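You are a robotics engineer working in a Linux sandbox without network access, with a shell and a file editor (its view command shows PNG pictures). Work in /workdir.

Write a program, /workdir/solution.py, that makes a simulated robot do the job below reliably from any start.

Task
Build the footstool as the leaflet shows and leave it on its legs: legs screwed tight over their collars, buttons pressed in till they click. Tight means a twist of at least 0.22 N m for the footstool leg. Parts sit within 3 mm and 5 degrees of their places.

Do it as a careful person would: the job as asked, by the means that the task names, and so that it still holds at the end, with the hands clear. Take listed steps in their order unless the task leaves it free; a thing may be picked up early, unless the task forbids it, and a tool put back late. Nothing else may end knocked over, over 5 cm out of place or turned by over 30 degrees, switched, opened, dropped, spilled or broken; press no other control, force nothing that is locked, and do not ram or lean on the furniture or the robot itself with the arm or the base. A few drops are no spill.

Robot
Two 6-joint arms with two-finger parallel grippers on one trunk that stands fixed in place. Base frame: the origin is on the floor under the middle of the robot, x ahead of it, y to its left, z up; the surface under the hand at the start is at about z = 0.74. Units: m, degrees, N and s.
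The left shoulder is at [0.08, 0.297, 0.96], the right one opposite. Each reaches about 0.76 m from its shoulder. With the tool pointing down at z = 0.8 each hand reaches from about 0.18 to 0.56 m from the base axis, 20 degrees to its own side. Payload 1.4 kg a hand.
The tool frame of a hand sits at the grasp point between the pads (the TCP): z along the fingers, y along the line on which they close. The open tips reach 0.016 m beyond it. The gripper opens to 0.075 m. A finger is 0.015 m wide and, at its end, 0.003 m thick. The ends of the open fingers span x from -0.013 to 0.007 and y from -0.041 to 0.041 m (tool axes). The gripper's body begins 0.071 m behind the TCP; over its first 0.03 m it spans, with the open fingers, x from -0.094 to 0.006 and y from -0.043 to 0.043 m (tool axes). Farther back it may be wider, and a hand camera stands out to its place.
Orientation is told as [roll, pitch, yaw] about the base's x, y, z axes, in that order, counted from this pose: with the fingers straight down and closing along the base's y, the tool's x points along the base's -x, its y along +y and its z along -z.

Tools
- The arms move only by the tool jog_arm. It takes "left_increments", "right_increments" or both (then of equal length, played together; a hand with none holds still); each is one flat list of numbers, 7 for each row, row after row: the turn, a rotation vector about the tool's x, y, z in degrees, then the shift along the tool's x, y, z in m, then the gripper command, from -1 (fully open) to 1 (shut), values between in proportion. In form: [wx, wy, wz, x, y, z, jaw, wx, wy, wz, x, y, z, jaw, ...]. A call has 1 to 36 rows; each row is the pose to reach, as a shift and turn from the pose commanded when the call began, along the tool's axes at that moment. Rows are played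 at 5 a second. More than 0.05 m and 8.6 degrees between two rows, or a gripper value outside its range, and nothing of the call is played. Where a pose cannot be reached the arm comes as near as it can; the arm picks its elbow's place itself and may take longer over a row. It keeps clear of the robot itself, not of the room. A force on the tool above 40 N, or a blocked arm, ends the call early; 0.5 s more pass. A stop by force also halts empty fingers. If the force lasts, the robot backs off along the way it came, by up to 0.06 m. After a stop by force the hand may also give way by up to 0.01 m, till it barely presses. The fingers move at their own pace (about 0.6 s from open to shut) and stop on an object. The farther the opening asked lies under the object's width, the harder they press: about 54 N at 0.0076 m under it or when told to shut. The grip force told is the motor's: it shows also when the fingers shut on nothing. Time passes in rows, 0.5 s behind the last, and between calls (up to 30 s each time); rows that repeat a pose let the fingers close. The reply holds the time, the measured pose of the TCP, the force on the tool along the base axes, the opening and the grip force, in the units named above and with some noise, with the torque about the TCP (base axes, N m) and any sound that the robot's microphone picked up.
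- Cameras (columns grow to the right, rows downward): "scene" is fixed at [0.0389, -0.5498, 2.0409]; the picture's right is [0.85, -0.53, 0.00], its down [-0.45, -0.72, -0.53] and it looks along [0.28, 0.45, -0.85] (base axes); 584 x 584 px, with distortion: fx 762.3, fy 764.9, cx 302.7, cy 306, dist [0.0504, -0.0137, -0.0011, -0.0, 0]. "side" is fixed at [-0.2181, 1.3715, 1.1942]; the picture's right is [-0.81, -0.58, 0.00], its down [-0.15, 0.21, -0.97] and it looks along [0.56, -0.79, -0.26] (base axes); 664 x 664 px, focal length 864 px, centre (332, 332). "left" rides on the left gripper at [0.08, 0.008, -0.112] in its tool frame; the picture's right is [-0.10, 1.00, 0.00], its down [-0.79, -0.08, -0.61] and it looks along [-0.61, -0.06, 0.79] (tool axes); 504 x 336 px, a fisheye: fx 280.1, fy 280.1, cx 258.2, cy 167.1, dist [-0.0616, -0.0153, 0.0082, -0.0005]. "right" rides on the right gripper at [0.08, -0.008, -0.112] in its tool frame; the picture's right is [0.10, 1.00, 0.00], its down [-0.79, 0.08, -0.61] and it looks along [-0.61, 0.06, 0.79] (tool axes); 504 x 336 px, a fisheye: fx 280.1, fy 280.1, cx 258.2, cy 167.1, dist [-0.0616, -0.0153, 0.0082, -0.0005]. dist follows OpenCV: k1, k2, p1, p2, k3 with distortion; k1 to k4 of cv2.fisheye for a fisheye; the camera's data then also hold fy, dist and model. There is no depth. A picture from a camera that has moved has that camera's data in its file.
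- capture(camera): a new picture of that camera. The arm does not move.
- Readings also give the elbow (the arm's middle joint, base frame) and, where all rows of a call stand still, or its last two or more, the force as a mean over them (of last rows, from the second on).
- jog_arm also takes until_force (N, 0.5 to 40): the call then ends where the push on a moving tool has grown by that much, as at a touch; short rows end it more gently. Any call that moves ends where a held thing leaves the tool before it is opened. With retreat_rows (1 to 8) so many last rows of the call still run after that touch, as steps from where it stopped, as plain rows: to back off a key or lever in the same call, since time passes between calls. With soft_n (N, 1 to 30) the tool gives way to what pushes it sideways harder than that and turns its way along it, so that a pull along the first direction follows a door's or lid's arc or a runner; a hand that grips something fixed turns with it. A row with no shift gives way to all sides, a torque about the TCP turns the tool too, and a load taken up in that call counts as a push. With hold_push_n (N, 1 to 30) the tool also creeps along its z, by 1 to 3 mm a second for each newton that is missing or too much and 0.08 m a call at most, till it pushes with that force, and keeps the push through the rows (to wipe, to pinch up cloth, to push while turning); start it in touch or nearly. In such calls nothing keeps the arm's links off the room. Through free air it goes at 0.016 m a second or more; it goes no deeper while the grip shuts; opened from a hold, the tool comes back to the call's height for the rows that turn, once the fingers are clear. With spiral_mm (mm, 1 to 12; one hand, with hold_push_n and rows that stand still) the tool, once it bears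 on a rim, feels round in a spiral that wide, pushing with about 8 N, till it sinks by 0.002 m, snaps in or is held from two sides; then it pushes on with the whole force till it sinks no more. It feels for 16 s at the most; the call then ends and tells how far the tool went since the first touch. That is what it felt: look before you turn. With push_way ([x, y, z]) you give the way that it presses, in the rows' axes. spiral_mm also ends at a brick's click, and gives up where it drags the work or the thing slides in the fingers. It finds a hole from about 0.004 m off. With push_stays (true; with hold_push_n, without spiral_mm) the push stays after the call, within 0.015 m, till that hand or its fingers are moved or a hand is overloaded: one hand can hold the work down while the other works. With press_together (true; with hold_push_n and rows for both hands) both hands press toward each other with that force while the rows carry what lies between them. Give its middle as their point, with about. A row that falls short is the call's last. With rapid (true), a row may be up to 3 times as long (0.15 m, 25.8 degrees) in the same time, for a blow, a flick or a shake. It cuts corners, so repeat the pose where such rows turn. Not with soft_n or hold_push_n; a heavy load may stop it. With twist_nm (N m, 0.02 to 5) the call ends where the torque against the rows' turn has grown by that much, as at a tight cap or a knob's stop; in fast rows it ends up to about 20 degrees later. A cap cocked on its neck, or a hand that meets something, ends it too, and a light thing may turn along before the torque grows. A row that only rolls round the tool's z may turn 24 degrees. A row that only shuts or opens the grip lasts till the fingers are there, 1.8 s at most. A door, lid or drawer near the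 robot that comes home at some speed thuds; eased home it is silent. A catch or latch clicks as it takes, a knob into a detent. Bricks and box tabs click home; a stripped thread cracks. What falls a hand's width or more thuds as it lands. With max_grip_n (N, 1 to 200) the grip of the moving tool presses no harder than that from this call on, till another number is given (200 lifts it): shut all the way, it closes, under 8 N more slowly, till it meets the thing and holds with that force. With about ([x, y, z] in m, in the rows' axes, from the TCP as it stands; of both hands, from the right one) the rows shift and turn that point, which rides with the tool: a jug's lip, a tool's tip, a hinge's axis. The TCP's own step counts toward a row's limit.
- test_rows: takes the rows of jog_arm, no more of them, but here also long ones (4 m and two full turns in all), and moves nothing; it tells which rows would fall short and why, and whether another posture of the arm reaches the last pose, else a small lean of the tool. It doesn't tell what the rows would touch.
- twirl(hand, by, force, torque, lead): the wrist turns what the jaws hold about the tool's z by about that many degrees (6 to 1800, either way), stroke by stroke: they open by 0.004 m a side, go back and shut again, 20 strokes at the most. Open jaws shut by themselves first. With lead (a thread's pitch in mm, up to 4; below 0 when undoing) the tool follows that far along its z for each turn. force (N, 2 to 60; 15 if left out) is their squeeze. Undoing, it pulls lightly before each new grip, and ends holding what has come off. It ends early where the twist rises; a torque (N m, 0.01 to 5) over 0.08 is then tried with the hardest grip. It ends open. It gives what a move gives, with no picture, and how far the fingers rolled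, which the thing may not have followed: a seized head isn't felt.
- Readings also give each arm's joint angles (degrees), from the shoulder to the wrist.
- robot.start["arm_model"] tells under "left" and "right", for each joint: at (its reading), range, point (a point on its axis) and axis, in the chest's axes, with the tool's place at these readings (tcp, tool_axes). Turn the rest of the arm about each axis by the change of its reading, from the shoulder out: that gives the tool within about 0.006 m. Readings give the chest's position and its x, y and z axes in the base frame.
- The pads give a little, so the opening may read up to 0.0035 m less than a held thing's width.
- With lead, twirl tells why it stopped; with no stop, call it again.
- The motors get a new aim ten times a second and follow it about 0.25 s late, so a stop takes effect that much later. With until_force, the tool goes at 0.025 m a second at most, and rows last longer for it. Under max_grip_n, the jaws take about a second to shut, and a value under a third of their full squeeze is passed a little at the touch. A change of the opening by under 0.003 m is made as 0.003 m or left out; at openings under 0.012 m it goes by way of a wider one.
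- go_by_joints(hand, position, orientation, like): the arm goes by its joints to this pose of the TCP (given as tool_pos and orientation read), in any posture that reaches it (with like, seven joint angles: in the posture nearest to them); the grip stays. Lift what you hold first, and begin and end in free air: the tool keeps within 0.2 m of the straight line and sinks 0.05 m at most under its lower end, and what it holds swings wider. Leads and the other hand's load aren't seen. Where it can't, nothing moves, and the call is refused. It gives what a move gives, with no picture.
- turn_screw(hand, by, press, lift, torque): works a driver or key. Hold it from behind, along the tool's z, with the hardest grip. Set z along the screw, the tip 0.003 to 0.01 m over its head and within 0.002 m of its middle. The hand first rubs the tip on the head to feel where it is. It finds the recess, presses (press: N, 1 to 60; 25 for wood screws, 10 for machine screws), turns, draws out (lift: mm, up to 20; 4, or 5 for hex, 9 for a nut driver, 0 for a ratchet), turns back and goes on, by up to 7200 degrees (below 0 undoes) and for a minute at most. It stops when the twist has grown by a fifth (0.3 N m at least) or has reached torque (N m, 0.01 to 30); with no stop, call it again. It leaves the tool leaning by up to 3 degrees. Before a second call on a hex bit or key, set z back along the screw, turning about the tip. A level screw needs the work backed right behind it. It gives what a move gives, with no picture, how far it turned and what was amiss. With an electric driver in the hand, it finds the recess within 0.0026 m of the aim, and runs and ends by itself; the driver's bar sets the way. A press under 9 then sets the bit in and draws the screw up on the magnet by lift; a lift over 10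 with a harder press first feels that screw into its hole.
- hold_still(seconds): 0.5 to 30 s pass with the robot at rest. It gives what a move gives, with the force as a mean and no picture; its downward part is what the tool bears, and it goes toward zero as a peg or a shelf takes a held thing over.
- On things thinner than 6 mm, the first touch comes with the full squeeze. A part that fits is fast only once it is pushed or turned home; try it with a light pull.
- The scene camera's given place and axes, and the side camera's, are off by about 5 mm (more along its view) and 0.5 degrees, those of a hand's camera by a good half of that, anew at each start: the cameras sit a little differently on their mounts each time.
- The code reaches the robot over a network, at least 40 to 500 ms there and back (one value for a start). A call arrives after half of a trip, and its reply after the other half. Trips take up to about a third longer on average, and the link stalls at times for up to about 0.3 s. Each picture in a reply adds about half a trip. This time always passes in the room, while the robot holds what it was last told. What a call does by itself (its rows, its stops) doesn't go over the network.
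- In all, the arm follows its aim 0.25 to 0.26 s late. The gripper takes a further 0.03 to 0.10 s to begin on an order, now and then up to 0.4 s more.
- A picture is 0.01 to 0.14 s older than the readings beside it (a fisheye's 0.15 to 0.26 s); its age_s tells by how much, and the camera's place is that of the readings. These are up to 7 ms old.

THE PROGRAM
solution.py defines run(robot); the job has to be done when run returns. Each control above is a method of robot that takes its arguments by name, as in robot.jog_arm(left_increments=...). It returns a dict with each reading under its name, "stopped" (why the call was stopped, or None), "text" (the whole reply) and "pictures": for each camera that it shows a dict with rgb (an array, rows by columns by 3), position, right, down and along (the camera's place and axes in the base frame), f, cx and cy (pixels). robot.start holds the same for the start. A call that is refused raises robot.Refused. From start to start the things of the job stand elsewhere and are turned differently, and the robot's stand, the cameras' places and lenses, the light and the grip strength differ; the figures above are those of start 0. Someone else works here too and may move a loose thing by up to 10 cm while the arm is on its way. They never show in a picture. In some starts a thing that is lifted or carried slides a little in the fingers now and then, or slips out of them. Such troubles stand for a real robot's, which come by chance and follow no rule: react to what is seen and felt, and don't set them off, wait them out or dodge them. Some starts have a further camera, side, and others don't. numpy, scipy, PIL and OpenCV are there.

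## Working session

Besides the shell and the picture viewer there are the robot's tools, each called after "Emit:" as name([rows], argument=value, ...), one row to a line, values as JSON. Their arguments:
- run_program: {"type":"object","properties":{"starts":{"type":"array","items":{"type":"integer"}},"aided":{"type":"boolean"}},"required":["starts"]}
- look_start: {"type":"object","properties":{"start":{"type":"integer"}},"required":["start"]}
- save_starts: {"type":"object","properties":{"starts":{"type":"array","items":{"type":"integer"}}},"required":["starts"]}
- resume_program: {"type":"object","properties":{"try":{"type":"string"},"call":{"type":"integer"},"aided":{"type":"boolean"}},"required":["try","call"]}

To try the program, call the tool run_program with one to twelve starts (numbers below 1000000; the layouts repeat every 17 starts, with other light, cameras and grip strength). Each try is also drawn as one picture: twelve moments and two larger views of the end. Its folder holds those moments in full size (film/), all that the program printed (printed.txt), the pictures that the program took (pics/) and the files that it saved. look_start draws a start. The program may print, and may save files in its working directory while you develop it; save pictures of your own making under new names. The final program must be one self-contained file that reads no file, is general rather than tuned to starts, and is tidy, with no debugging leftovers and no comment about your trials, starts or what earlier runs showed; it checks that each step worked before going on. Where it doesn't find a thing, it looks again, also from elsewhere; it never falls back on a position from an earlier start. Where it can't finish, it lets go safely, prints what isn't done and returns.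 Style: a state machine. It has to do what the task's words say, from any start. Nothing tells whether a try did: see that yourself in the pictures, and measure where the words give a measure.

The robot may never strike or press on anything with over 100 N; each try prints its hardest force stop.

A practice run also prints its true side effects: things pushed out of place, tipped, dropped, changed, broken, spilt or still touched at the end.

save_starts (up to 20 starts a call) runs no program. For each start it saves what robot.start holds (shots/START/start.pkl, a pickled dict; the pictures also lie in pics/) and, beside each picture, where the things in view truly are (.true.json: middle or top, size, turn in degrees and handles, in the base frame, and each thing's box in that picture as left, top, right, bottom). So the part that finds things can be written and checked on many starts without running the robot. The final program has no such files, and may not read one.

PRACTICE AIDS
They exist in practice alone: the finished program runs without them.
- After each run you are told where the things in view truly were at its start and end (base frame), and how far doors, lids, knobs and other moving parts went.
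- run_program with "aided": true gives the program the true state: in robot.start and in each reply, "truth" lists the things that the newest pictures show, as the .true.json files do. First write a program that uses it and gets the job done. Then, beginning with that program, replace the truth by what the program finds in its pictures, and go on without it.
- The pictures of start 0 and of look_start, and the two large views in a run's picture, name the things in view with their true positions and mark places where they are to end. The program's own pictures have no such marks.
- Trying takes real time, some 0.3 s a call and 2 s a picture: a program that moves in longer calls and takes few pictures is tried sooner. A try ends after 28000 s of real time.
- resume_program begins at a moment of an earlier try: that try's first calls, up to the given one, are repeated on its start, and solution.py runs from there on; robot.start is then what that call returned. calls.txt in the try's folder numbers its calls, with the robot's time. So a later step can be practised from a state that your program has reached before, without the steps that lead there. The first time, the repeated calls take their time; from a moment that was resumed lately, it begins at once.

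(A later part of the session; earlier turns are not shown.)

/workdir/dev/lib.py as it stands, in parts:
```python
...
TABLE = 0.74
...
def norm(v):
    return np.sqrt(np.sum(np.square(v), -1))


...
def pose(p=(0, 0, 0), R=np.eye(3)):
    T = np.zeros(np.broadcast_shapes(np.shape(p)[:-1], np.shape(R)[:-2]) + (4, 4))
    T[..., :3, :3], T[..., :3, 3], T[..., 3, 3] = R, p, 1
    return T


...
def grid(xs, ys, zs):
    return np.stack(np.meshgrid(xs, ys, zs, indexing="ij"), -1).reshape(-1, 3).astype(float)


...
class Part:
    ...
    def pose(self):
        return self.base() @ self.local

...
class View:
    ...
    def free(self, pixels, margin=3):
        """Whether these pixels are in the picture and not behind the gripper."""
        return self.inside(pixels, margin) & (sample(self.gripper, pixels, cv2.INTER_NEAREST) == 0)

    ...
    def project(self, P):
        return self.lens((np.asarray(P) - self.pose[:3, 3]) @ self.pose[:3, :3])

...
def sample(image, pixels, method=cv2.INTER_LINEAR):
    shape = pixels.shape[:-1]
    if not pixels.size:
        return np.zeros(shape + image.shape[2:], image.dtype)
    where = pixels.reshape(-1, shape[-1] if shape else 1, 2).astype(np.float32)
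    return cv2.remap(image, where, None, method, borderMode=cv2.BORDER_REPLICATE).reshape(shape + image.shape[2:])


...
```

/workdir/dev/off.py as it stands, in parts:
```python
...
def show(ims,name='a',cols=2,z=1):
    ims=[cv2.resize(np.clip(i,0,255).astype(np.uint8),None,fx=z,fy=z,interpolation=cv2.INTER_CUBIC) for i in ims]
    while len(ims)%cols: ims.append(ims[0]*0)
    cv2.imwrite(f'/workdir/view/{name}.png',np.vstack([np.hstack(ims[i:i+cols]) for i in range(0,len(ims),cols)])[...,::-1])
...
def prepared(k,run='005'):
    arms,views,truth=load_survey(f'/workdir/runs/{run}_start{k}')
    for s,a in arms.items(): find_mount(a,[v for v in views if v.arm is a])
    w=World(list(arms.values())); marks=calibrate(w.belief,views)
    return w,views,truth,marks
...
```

```bash
cd /workdir && cat dev/src/60_handle.py dev/t_common.py dev/off.py
```

```text
# ---------------------------------------------------------------- taking hold and letting go

class Grasps:
    """Ways to hold a part: hand poses in the part's frame, each with a cost."""

    def __init__(self, width, squeeze, mass, lift):
        self.width, self.squeeze, self.mass, self.lift = width, squeeze, mass, lift
        self.poses, self.costs = np.zeros((0, 4, 4)), np.zeros(0)

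    def add(self, point, turns, pitches, by_tips=False):
        """Nip at a point, or with the fingers' lowest corner on its level, tilted about the closing line."""
        for pitch in np.array(pitches) * DEG:
            R = turns @ ry(pitch)
            rise = by_tips * 0.007 * (np.cos(pitch) + abs(np.sin(pitch)))
            self.poses = np.vstack([self.poses, pose(point + rise * turns[..., 2] - R @ NIP, R)])
            self.costs = np.r_[self.costs, np.full(len(R), pitch ** 2 + max(pitch, 0))]
        return self


ALL_ROUND = rz(np.arange(0, 360, 15) * DEG)
EITHER_WAY = rz(np.array([0, np.pi]))
PITCHES = (30, 20, 10, 0, -10, -20, -28, -35, -40, -44, -48)
GRASPS = {
    COLLAR: Grasps(0.042, 25, 0.05, 0.035).add(-0.0027 * Z, ALL_ROUND, PITCHES, by_tips=True),
    BUTTON: Grasps(0.026, 15, 0.005, 0.035).add(-0.006 * Z, ALL_ROUND, PITCHES, by_tips=True),
    LEG: Grasps(0.027, 40, 0.07, 0.05).add(0.04 * Z, ALL_ROUND, PITCHES + (-55, -65, -75, -85)),
    SLAT: Grasps(0.04, 30, 0.04, 0.04).add(-0.0035 * Z, EITHER_WAY, PITCHES, by_tips=True)}
SCREW_GRASPS = Grasps(0.028, 40, 0.07, 0.055).add(0.035 * Z, ALL_ROUND, [0])
IN_HAND = np.r_[1.5 * MM, 0.7 * MM, 1.5 * MM, 1.2 * DEG, 4 * DEG, 1.2 * DEG]


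def stiff(arm, T):
    """A cost for hand poses near the joints' limits; infinite out of reach."""
    room = arm.room(arm.reach(T))
    return np.where(room > 2.5 * DEG, 1.5 * np.exp(-np.abs(room) / (12 * DEG)), np.inf)


def cramped(space, T, opening, lift):
    """A cost for hand poses that come near other things on the way down; infinite if they touch."""
    room = np.min([space.room(space.arm.reach(shifted(T, up * Z)), opening, load=False)
                   for up in (5 * MM, lift)], 0)
    return np.where(room > 1.5 * MM, 4 * ramp(room, 6 * MM, 0), np.inf)


class Handler:
    """Moves the hands among the parts, and picks parts up and puts them down."""

    def __init__(self, world):
        self.world, self.arms = world, world.arms

    def look(self, arm):
        return see(self.world, arm)  # DEV

    def travel(self, arm, T, opening=None):
        route = Space(self.world, arm).route(arm.reach(T), max(arm.opening, opening or 0))
        arm.swing(*route, jaw=opening)

    def choose(self, part, grasps, goals, arms=None):
        """The hand, the grasp and the goal with which the part is best taken to one of the goals."""
        options = []
        opening = grasps.width + 0.014
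        for arm in arms or self.arms:
            at = part.pose @ grasps.poses
            costs = grasps.costs + stiff(arm, at) + stiff(arm, shifted(at, grasps.lift * Z))
            some = np.flatnonzero(np.isfinite(costs))
            costs[some] += cramped(Space(self.world, arm), at[some], opening, grasps.lift)
            some = np.flatnonzero(np.isfinite(costs))
            to = (goals[:, None] @ grasps.poses[some]).reshape(-1, 4, 4)
            costs = np.tile(costs[some], len(goals)) + stiff(arm, to) + stiff(arm, shifted(to, 0.035 * Z))
            space = Space(self.world, arm, [part] + self.world.family(part))
            order = np.argsort(costs)[:np.isfinite(costs).sum()]
            for first in range(0, min(len(order), 600), 100):
                few = order[first:first + 100]
                total = costs[few] + cramped(space, to[few], opening, 0.035)
                if np.isfinite(total.min()):
                    goal, grasp = divmod(few[total.argmin()], len(some))
                    options.append((total.min(), arm, grasps.poses[some[grasp]], goals[goal]))
                    break
        return min(options, key=lambda option: option[0])[1:] if options else None

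    def grasp(self, arm, part, grasps, grasp):
        """Look at the part from just above it, go down and shut the fingers on it."""
        self.travel(arm, shifted(part.pose @ grasp, grasps.lift * Z), grasps.width + 0.014)
        if part not in self.look(arm):
            raise Trouble(f"the {part} is not there")
        T = part.pose @ grasp
        arm.glide(shifted(T, (grasps.lift - 0.022) * Z))
        arm.nudge(NIP, carry(T, NIP), 1.5 * MM)
        arm.glide(shifted(arm.pose, arm.miss(T) * Z))
        arm.settle(T, 2 * MM)
        arm.nudge(NIP, carry(T, NIP), 1.0 * MM)
        print("grasp miss", arm.miss(T) / MM)  # DEV
        local = inv(arm.pose) @ part.pose
        arm.grip(0, max_grip_n=grasps.squeeze)
        print("grip", arm.opening, arm.reply[arm.side + "_grip_force"])  # DEV
        if abs(arm.opening - grasps.width + 1.5 * MM) > 4 * MM:
            raise Trouble(f"the fingers missed the {part}")
        self.world.put(part, arm, arm.pose @ shifted(local, -(local @ grasp)[1, 3] * Y), IN_HAND)
        arm.held, arm.burden_at = part, part.local[:3, 3]

    def pick(self, arm, part, grasps, grasp):
        self.grasp(arm, part, grasps, grasp)
        arm.glide(shifted(arm.pose, 0.035 * Z), burden=-9.81 * grasps.mass * Z)
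        if part not in self.look(arm):
            raise Trouble(f"the {part} is not in the hand")

    def hover(self, arm, goal, tip, height):
        """Bring the held part's tip exactly over where the goal has it, going by what the camera shows."""
        part = arm.held
        self.travel(arm, shifted(goal, (height + 0.014) * Z) @ inv(part.local))
        self.look(arm)
        T = shifted(goal, height * Z) @ inv(part.local)
        arm.glide(T, 0.006)
        arm.settle(T, point=carry(part.local, tip))
        self.look(arm)
        print("in hand", part.local[:3, 3] / MM, "lean", lean(part.pose) / DEG)  # DEV
        arm.nudge(carry(part.local, tip), carry(goal, tip))

    def height(self, arm, goal):
        return arm.held.place[2] - goal[2, 3]

    def lower(self, arm, by, press=0.0):
        arm.glide(shifted(arm.pose, -by * Z), 0.003, burden=arm.burden + press * Z, free=False)

    def wiggle(self, arm, tip, radius):
        """Rub the held part's tip round in a spiral while it bears on the rim that it has met."""
        angle = np.arange(1, 25) * 45 * DEG
        ways = rz(angle)[:, :, 0] * np.linspace(0.3, 1, 24)[:, None] * radius
        down = arm.line(arm.pose, shifted(arm.pose, -4 * MM * Z), 1)[0]
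        arm.follow([*(down + arm.wrist_turn(carry(arm.held.local, tip), ways)), down], free=False)

    def release(self, arm, bearer, T, spread, lift=0.035):
        part, arm.held = arm.held, None
        arm.follow([arm.posture], burden=np.zeros(3), free=False, rest=0)
        arm.grip(arm.opening + 0.014)
        self.world.put(part, bearer, T, spread)
        arm.glide(shifted(arm.pose, lift * Z))

# ---- DEV helpers
import pickle, time
np.set_printoptions(precision=2,suppress=True,linewidth=190)
SURVEY = {
    "left": [(0.32, 0.08, 0.97, 0, 0, -25), (0.40, 0.00, 0.95, 8, 0, -85), (0.52, 0.10, 0.95, -8, -25, -35),
             (0.41, 0.36, 0.98, 12, 8, -95), (0.25, 0.33, 0.98, -5, 8, -5), (0.43, 0.16, 0.96, -14, 5, 70),
             (0.40, 0.46, 0.98, -8, -5, 85), (0.28, 0.58, 0.98, 12, 0, 10)],
    "right": [(0.32, -0.12, 0.97, 0, 0, 15), (0.42, -0.02, 0.95, -10, -5, 80), (0.52, -0.16, 0.95, 8, -25, 15),
              (0.42, -0.10, 0.96, 14, 5, -65), (0.40, -0.33, 0.97, 6, -3, -90), (0.25, -0.35, 0.98, 5, 8, 0),
              (0.42, -0.45, 0.96, -12, 5, 75), (0.50, -0.27, 0.95, -22, 0, 90)]}
PARK=np.array([70,-10,22,-20,0,0])*DEG
U6=np.repeat([MM,DEG],3)
def placed(x,y,z,r,p,w): return pose([x,y,z],rz(w*DEG)@ry(p*DEG)@rx(r*DEG))
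def truth_pose(t):
    n=t['name'].split()[-1]; x,y,z=t['centre']; R=rz(t['yaw']*DEG); top=t['foot_top_z'][1]
    if n=='frame': return FRAME,pose([x,y,TABLE+FRAME_HALF],R@rx(np.pi))
    if n=='slat': return SLAT,pose([x,y,TABLE-SLAT.corners[:,2].min()],R)
    if n=='pad': return PAD,pose([x,y,top-PAD.corners[:,2].max()],R)
    if n=='collar': return COLLAR,pose([x,y,.744])
    if n=='leg': return LEG,pose([x,y,.805])
    if n=='button': return BUTTON,pose([x,y,top-BUTTON.corners[:,2].max()])
class Rec:
    def __init__(s,r,n=0): s.r=r; s.n=n; s.start=r.start; s.Refused=r.Refused; s.truth=r.start.get('truth')
    def __getattr__(s,n):
        def f(**k):
            s.n+=1
            x=getattr(s.r,n)(**k); s.truth=x.get('truth',s.truth); return x
        return f
def save(w,name):
    r=w.arms[0].robot
    for a in w.arms: a.robot=None
    pickle.dump((r.n,[(a.__dict__|{'errors':a.errors.__dict__,'held':None,'reply':None}) for a in w.arms],
      [(p.shape.name,p.local,(w.arms+w.parts).index(p.bearer) if p.bearer else None) for p in w.parts],w.belief.P),open(f'/workdir/dev/state_{name}.pkl','wb'))
    for a in w.arms: a.robot=r
    print('SAVED',name,'at call',r.n)
def restore(robot,name):
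    n,A,P,C=pickle.load(open(f'/workdir/dev/state_{name}.pkl','rb'))
    robot=Rec(robot,n); arms=[]
    for d in A:
        a=Arm.__new__(Arm); a.__dict__.update(d); e=Errors.__new__(Errors); e.__dict__.update(d['errors']); a.errors=e; a.robot=robot; arms.append(a)
    w=World(arms)
    for nm,T,b in P: w.add(next(s for s in ORDER if s.name==nm),T)
    for p,(nm,T,b) in zip(w.parts,P):
        if b is not None:
            p.bearer=(arms+w.parts)[b]
            if b<2: arms[b].held=p
    w.belief.P=C
    r=robot.hold_still(seconds=.5)
    for a in arms: a.read(r)
    return robot,w
def survey(robot,sides=('left','right')):
    robot=Rec(robot); arms=[Arm(robot,s) for s in SIDE]; views=[]
    park=lambda a:a.swing(PARK*[SIDE[a.side],1,1,1,1,1])
    park(arms[1])
    for a in arms:
        if a.side not in sides: continue
        mine=[]
        for P in SURVEY[a.side]:
            a.swing(inverse(a.side,placed(*P))); mine.append(a.look())
        find_mount(a,mine); views+=mine
        park(a)
    w=World(arms); calibrate(w.belief,views)
    for t in robot.start['truth']: w.add(*truth_pose(t))
    for v in views: w.observe(v)
    return robot,w
NP=[0]
def see(w,a,tag=''):
    v=a.look(); before=a.pose; seen=w.observe(v); NP[0]+=1
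    print('see',NP[0],tag,'hand corr',gap(before,a.pose)/U6,' '.join('%s%s:%.2f/%.0f'%('' if t.ok else '!',p.shape.name[:3],t.match,getattr(t,'surprise',-1)) for p,t in v.traces.items() if not t.ok or t.surprise>15 or p is a.held))
    z=2; im=cv2.resize(np.clip(v.rgb*min(2.2,200/np.percentile(v.rgb,97)),0,255).astype(np.uint8),None,fx=z,fy=z,interpolation=cv2.INTER_CUBIC)
    for p,t in v.traces.items():
        if len(t.points):
            for u in v.project(carry(p.pose,t.points)): cv2.circle(im,tuple(np.round(((u+.5)*z-.5)*16).astype(int)),10,(0,255,0) if t.ok else (255,0,0),-1,cv2.LINE_AA,4)
    cv2.imwrite('o%03d.png'%NP[0],im[...,::-1])
    return seen
def travel(w,a,T,jaw=None):
    a.swing(*Space(w,a).route(a.reach(T),max(a.opening,jaw or 0)),jaw=jaw)
def nip_at(p,R): return pose(p-R@NIP,R)
import sys,pickle,glob,time; sys.path.insert(0,'/workdir/dev')
from lib import *
import lib
np.set_printoptions(precision=2,suppress=True,linewidth=170)
def load_survey(d):
    vs,mounts,start=pickle.load(open(d+'/survey.pkl','rb'))
    class R: pass
    r=R(); r.start=start
    arms={s:Arm(r,s) for s in SIDE}; views=[]
    for x in vs:
        a=arms[x['side']]; a.q,a.slack=x['posture'][:2]; a.opening=x['opening']
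        p=dict(start['pictures'][x['side']]); p['rgb']=x['rgb']
        views.append(View(p,a))
    return arms,views,start['truth']
def show(ims,name='a',cols=2,z=1):
    ims=[cv2.resize(np.clip(i,0,255).astype(np.uint8),None,fx=z,fy=z,interpolation=cv2.INTER_CUBIC) for i in ims]
    while len(ims)%cols: ims.append(ims[0]*0)
    cv2.imwrite(f'/workdir/view/{name}.png',np.vstack([np.hstack(ims[i:i+cols]) for i in range(0,len(ims),cols)])[...,::-1])
def truth_pose(t):
    n=t['name'].split()[-1]; x,y,z=t['centre']; R=rz(t['yaw']*DEG); top=t['foot_top_z'][1]
    if n=='frame': return FRAME,pose([x,y,TABLE+FRAME.corners[:,2].max()],R@rx(np.pi))
    if n=='slat': return SLAT,pose([x,y,TABLE-SLAT.corners[:,2].min()],R)
    if n=='pad': return PAD,pose([x,y,top-PAD.corners[:,2].max()],R)
    if n=='collar': return COLLAR,pose([x,y,.744])
    if n=='leg': return LEG,pose([x,y,.805])
    if n=='button': return BUTTON,pose([x,y,top-BUTTON.corners[:,2].max()])
def prepared(k,run='005'):
    arms,views,truth=load_survey(f'/workdir/runs/{run}_start{k}')
    for s,a in arms.items(): find_mount(a,[v for v in views if v.arm is a])
    w=World(list(arms.values())); marks=calibrate(w.belief,views)
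    return w,views,truth,marks
def overlay(v,z=3,box=None,gain=None):
    g=gain or min(2.2,200/np.percentile(v.rgb,97))
    im=cv2.resize(np.clip(v.rgb*g,0,255).astype(np.uint8),None,fx=z,fy=z,interpolation=cv2.INTER_CUBIC)
    for p,t in v.traces.items():
        if not len(t.points): continue
        for u,c in zip(v.project(carry(p.pose,t.points)),t.contour):
            cv2.circle(im,tuple(np.round(((u+.5)*z-.5)*16).astype(int)),14,((0,255,0) if c else (0,160,255)) if t.ok else (255,0,0),-1,cv2.LINE_AA,4)
        for u in v.project(carry(p.pose,t.holes)): cv2.circle(im,tuple(np.round(((u+.5)*z-.5)*16).astype(int)),20,(255,0,255),-1,cv2.LINE_AA,4)
    if box is not None: im=im[box[1]*z:box[3]*z,box[0]*z:box[2]*z]
    return im
```

```bash
cd /workdir && cat dev/truth.py && python dev/truth.py | cut -c1-420 && cat dev/t_pad.py && ls runs shots | head -100 | tr '\n' ' '; nproc; free -g
```

```text
import json,glob,numpy as np
def things(i):
    out=[]
    for f in glob.glob(f'/workdir/shots/{i}/pics/*.true.json'):
        for t in json.load(open(f))['things']:
            if not any(o['name']==t['name'] and np.allclose(o['centre'],t['centre'],atol=1e-3) for o in out): out.append(t)
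    return out
if __name__=='__main__':
    keys=set();names=set()
    for i in range(17):
        T=things(i)
        print('--',i)
        for n in sorted(set(t['name'] for t in T)):
            names.add(n)
            L=[t for t in T if t['name']==n]
            for t in L: keys|=set(t)
            if 'footstool' in n or 'collar' in n:
                print(' ',n.split()[-1],len(L),' '.join('(%d,%d%s%s%s)'%(t['centre'][0]*1e3,t['centre'][1]*1e3,(' y%d'%t['yaw']) if n.split()[-1] in('frame','pad','slat') else '',(' t%d'%t['tilt']) if t['tilt'] else '', (' z%.3f'%t['foot_top_z'][0]) if abs(t['foot_top_z'][0]-.74)>.0011 else '') for t in L))
    print(keys,names)
-- 0
  button 4 (470,-90) (418,-139) (507,166) (451,148)
  frame 1 (456,343 y-91)
  leg 4 (621,389) (694,-149) (254,33) (656,216)
  pad 1 (493,625 y2)
  slat 2 (284,518 y0) (303,245 y-178)
  collar 4 (611,110) (661,-61) (500,32) (681,77)
-- 1
  button 4 (316,107) (311,-299) (685,-197) (573,-37)
  frame 1 (472,217 y81)
  leg 4 (501,-241) (553,24) (552,-123) (628,-189)
  pad 1 (410,593 y-93)
  slat 2 (248,305 y159) (255,122 y4)
  collar 4 (449,-173) (473,-36) (506,-313) (226,-24)
-- 2
  button 4 (434,140) (543,-190) (488,-191 z0.748) (491,21)
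  frame 1 (502,331 y-88)
  leg 4 (321,5) (674,387) (677,78) (514,-121)
  pad 1 (458,718 y108)
  slat 2 (358,414 y0) (347,225 y-1)
  collar 4 (562,114) (634,-108) (548,10) (478,-202)
-- 3
  button 4 (382,-447) (586,-333) (410,-247) (321,-115)
  frame 1 (413,92 y-102)
  leg 4 (594,69) (521,-163) (515,-474) (691,-228)
  pad 1 (382,450 y-121)
  slat 2 (230,155 y-4) (221,-99 y7)
  collar 4 (434,-151) (624,-458) (429,-343) (240,-422)
-- 4
  button 4 (484,-204) (399,-336) (232,-226) (436,-152)
  frame 1 (417,108 y-89)
  leg 4 (572,40) (610,-258) (273,-386) (535,-243)
  pad 1 (451,505 y70)
  slat 2 (262,204 y170) (252,5 y-8)
  collar 4 (608,-170) (514,-345) (479,-82) (538,-161)
-- 5
  button 4 (479,-160) (438,-419) (395,-23) (594,-31)
  frame 1 (448,149 y17)
  leg 4 (343,-44) (681,-193) (509,-423) (340,-364)
  pad 1 (356,473 y-1)
  slat 2 (244,198 y0) (233,2 y-4)
  collar 4 (432,-216) (486,-50) (510,-236) (552,-324)
-- 6
  button 4 (573,-302) (532,-379) (643,-268) (437,-238)
  frame 1 (432,46 y-92)
  leg 4 (502,-189) (385,-501) (604,-180) (229,-404)
  pad 1 (387,375 y-79)
  slat 2 (235,105 y-22) (288,-76 y-2)
  collar 4 (598,-4) (376,-163) (225,-230) (560,-502)
-- 7
  button 4 (493,-109 z0.748) (240,227) (591,-14) (255,-122)
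  frame 1 (465,224 y-96)
  leg 4 (602,-103) (503,-297) (642,-281) (551,-233)
  pad 1 (446,599 y-112)
  slat 2 (300,320 y0) (305,97 y5)
  collar 4 (512,14) (703,-186) (499,-113) (491,-193)
-- 8
  button 4 (440,-341) (329,-215) (521,-272) (518,-67)
  frame 1 (515,120 y-90)
  leg 4 (619,-160) (693,33) (596,-341) (505,-433)
  pad 1 (510,451 y0)
  slat 2 (353,243 y-9) (354,21 y14)
  collar 4 (547,-163) (515,-332) (350,-375) (699,-186)
-- 9
  button 4 (538,-19) (592,-160) (295,-267) (405,47)
  frame 1 (404,225 y-92)
  leg 4 (571,41) (360,-307) (409,-5) (467,-176)
  pad 1 (432,586 y29)
  slat 2 (256,320 y1) (259,105 y0)
  collar 4 (566,254) (657,-154) (519,-106) (481,-272)
-- 10
  button 4 (506,-72) (429,-91 t47 z0.729) (266,-115) (326,-326)
  frame 1 (519,210 y173)
  leg 4 (524,-193) (673,-82) (711,-229) (734,-162)
  pad 1 (500,548 y-5)
  slat 2 (293,247 y2) (284,62 y170)
  collar 4 (392,-6) (638,-8) (443,-323) (276,-216)
-- 11
  button 4 (361,-163) (445,-121 z0.748) (172,-143) (175,-71)
  frame 1 (351,226 y-96)
  leg 4 (435,-3) (606,18) (560,-85) (507,-179)
  pad 1 (325,599 y69)
  slat 2 (177,320 y3) (183,94 y6)
  collar 4 (534,45) (257,-271) (434,-122) (355,-273)
-- 12
  button 4 (746,-194) (728,-29) (508,20 t15 z0.736) (473,-160)
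  frame 1 (498,231 y-179)
  leg 4 (568,16) (495,-381) (520,-98) (264,-183)
  pad 1 (469,541 y36)
  slat 2 (318,265 y1) (373,48 y82)
  collar 4 (506,18) (604,-76) (510,-239) (267,-74)
-- 13
  button 4 (366,-240) (359,-52) (363,-155) (182,-126)
  frame 1 (392,124 y-172)
  leg 4 (439,-61) (539,-44) (485,-197) (252,-382)
  pad 1 (393,492 y-79)
  slat 2 (200,263 y0) (180,-2 y5)
  collar 4 (561,-112) (445,-133) (443,-377) (430,-287)
-- 14
  button 4 (480,-135) (337,23) (467,-416) (379,-53)
  frame 1 (537,109 y-102)
  leg 4 (603,-126) (598,-295) (539,-156) (760,-320)
  pad 1 (598,501 y-2)
  slat 2 (349,160 y172) (264,-83 y-4)
  collar 4 (262,96) (306,-353) (641,-429) (268,-218)
-- 15
  button 4 (275,-203) (449,-98) (399,-345) (280,-359)
  frame 1 (538,157 y79)
  leg 4 (518,-103) (411,-424) (639,-146) (510,-203)
  pad 1 (408,501 y81)
  slat 2 (286,225 y1) (300,34 y1)
  collar 4 (352,219) (264,-138) (536,-288) (460,-362)
-- 16
  button 4 (267,31) (613,-224) (520,-154) (508,-83)
  frame 1 (480,225 y1)
  leg 4 (504,27) (598,-32) (798,-86) (508,-251)
  pad 1 (403,652 y90)
  slat 2 (373,435 y-79) (286,188 y-9)
  collar 4 (607,43) (435,86) (593,-112) (310,-234)
{'tilt', 'box', 'yaw', 'size', 'foot_top_z', 'name', 'centre'} {'footstool slat', 'footstool pad', 'leg collar', 'footstool frame', 'footstool button', 'footstool leg'}
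def run(robot):
    robot,w=restore(robot,'wedge'); arm,R=w.arms; h=Handler(w); pad=[p for p in w.parts if p.shape is PAD][0]
    w.fixtures.append((Shape('l',None,[block([.68,.9],[0,.46],[.74,1.0])],[np.zeros((0,10))]),np.eye(4)))
    T=arm.pose; way=unit(np.array([-0.48,0.88,0])); P0=pad.pose
    arm.glide(shifted(T,way*.045),.004,free=False); T=arm.pose
    arm.grip(0,max_grip_n=200)
    lev=moved(T,np.r_[0,0,-.012,cross(way,Z)*20*DEG])
    w.put(pad,arm,T@inv(lev)@pad.pose,np.r_[5,4,5,3,3,3]*U6); arm.held=pad; arm.burden_at=pad.local[:3,3]
    up=moved(T,np.r_[0,0,.1,cross(way,Z)*10*DEG]); arm.glide(up,burden=-4.5*Z); h.look(arm); print(pad.local,arm.sag/DEG)
    arm.swing(arm.reach(pose([.52,.45,1.03],rz(-30*DEG)@lev[:3,:3])),pace=.6); h.look(arm); print(arm.sag/DEG,pad.place/MM,lean(pad.pose)/DEG)
    V=[]
    for P in ((.5,.24,.9,0,-80,65),(.55,.22,.87,0,-80,85)):
        h.travel(R,placed(*P)); h.look(R); v=R.look(); v.arm=None; V.append(v.__dict__); robot.hold_still(seconds=.5); print(pad.place/MM,lean(pad.pose)/DEG,[t for t in robot.truth if 'pad' in t['name']])
    pickle.dump((V,pad.pose),open('under.pkl','wb'))
    R.swing(*Space(w,R).route(PARK*[-1,1,1,1,1,1],.075))
    arm.swing(arm.reach(up),pace=.6); arm.glide(T,burden=0*Z,free=False); arm.grip(OPEN); arm.held=None
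    w.put(pad,None,P0,RESTING*2); arm.glide(shifted(T,-way*.05),free=False); arm.glide(shifted(arm.pose,.08*Z)); h.look(arm); print(gap(P0,pad.pose)/U6)
    b=min((p for p in w.parts if p.shape is BUTTON),key=lambda p:norm(p.place-ROOT['left']))
    hole=min(PAD.holes,key=lambda q:norm(carry(pad.pose,q)-[.4,.5,.8]))
    arm,G,goal=h.choose(b,GRASPS[BUTTON],pad.pose@pose(hole+.004*Z,ALL_ROUND),[arm]); loc=inv(pad.pose)@goal
    h.pick(arm,b,GRASPS[BUTTON],G); tip=-.018*Z
    h.travel(arm,shifted(goal,.05*Z)@inv(b.local)); h.look(arm); goal=pad.pose@loc
    h.hover(arm,goal,tip,.018); goal=pad.pose@loc
    robot.hold_still(seconds=.5); save(w,'button')
    h.lower(arm,h.height(arm,goal)-.006); print('down',(carry(b.pose,tip)-carry(goal,tip))/MM,arm.force); h.look(arm)
    h.wiggle(arm,tip,1.5*MM); print('wig',(carry(b.pose,tip)-carry(goal,tip))/MM,arm.force); h.look(arm)
    h.release(arm,pad,b.pose,np.r_[1,1,2,2,2,.1]*U6,.025); h.look(arm); print((b.place-goal[:3,3])/MM)
    arm.grip(0); T=shifted(arm.pose,-.01*Z)
    top=goal[:3,3]+.0115*Z; arm.nudge(NIP,top); T=nip_at(top,arm.pose[:3,:3])
    for f in (0,5,10,15,20,25):
        arm.glide(T,.004,burden=f*Z,free=False); print(f,arm.miss(T)/MM,arm.force,{k:v for k,v in arm.reply.items() if k[:4] not in('left','righ','ches','text','trut','pict')},[t for t in robot.truth if norm(t['centre']-top)<.03])
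    arm.glide(shifted(T,.03*Z),burden=0*Z); arm.grip(OPEN); h.look(arm)
runs: 002_start0 004_start1 004_start4 004_start5 004_start9 005_start0 005_start10 005_start11 005_start12 005_start13 005_start14 005_start16 005_start2 005_start3 005_start6 005_start7 005_start8 006_start4 006_start9 007_start9 008_start9 009_start9 010_start9 011_start9 012_start9 013_start9 014_start9  shots: 0 1 10 1000 1001 1002 1003 11 12 13 14 15 16 17 18 2 29 3 33 4 5 6 7 8 9 2
               total        used        free      shared  buff/cache   available
Mem:               3           0           3           0           0           3
Swap:              0           0           0
```

View /workdir/start0/pics/000_scene.png

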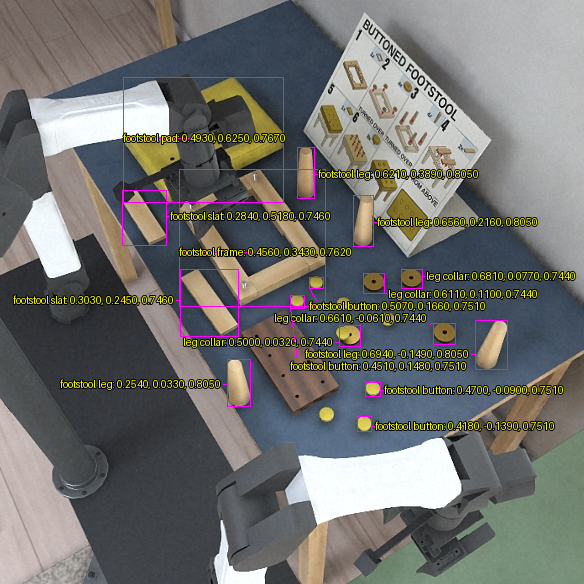

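```bash
cd /workdir && cat > dev/tmp.py <<'E'
from off import *
ims=[]
for k in (0,3,7,10,13,16):
    t=time.time(); w,views,truth,marks=prepared(k); t1=time.time()
    P=grid(np.arange(1.0,0.05,-.003),np.arange(1.0,-.7,-.003),[TABLE]).reshape(-1,567,3)
    S=[]
    for v in views:
        u=v.project(P); ok=v.free(u)&(norm(P-v.pose[:3,3])<.62)
        c=sample(v.smooth,u)/np.exp(np.median(v.arm.greys,0)); c[~ok]=np.nan; S.append(c)
    m=np.nan_to_num(np.nanmedian(S,0)); ims.append(m*1.3); print(k,t1-t,time.time()-t1)
show(ims,cols=2)
E
python dev/tmp.py 2>&1 | grep -v Warn
```

```text
  m=np.nan_to_num(np.nanmedian(S,0)); ims.append(m*1.3); print(k,t1-t,time.time()-t1)
0 0.6991086006164551 0.923527717590332
3 0.6805562973022461 0.8215146064758301
7 0.6532268524169922 0.7593355178833008
10 0.6164250373840332 0.7788515090942383
13 0.6324362754821777 0.7515056133270264
16 0.626577615737915 0.7499134540557861
```

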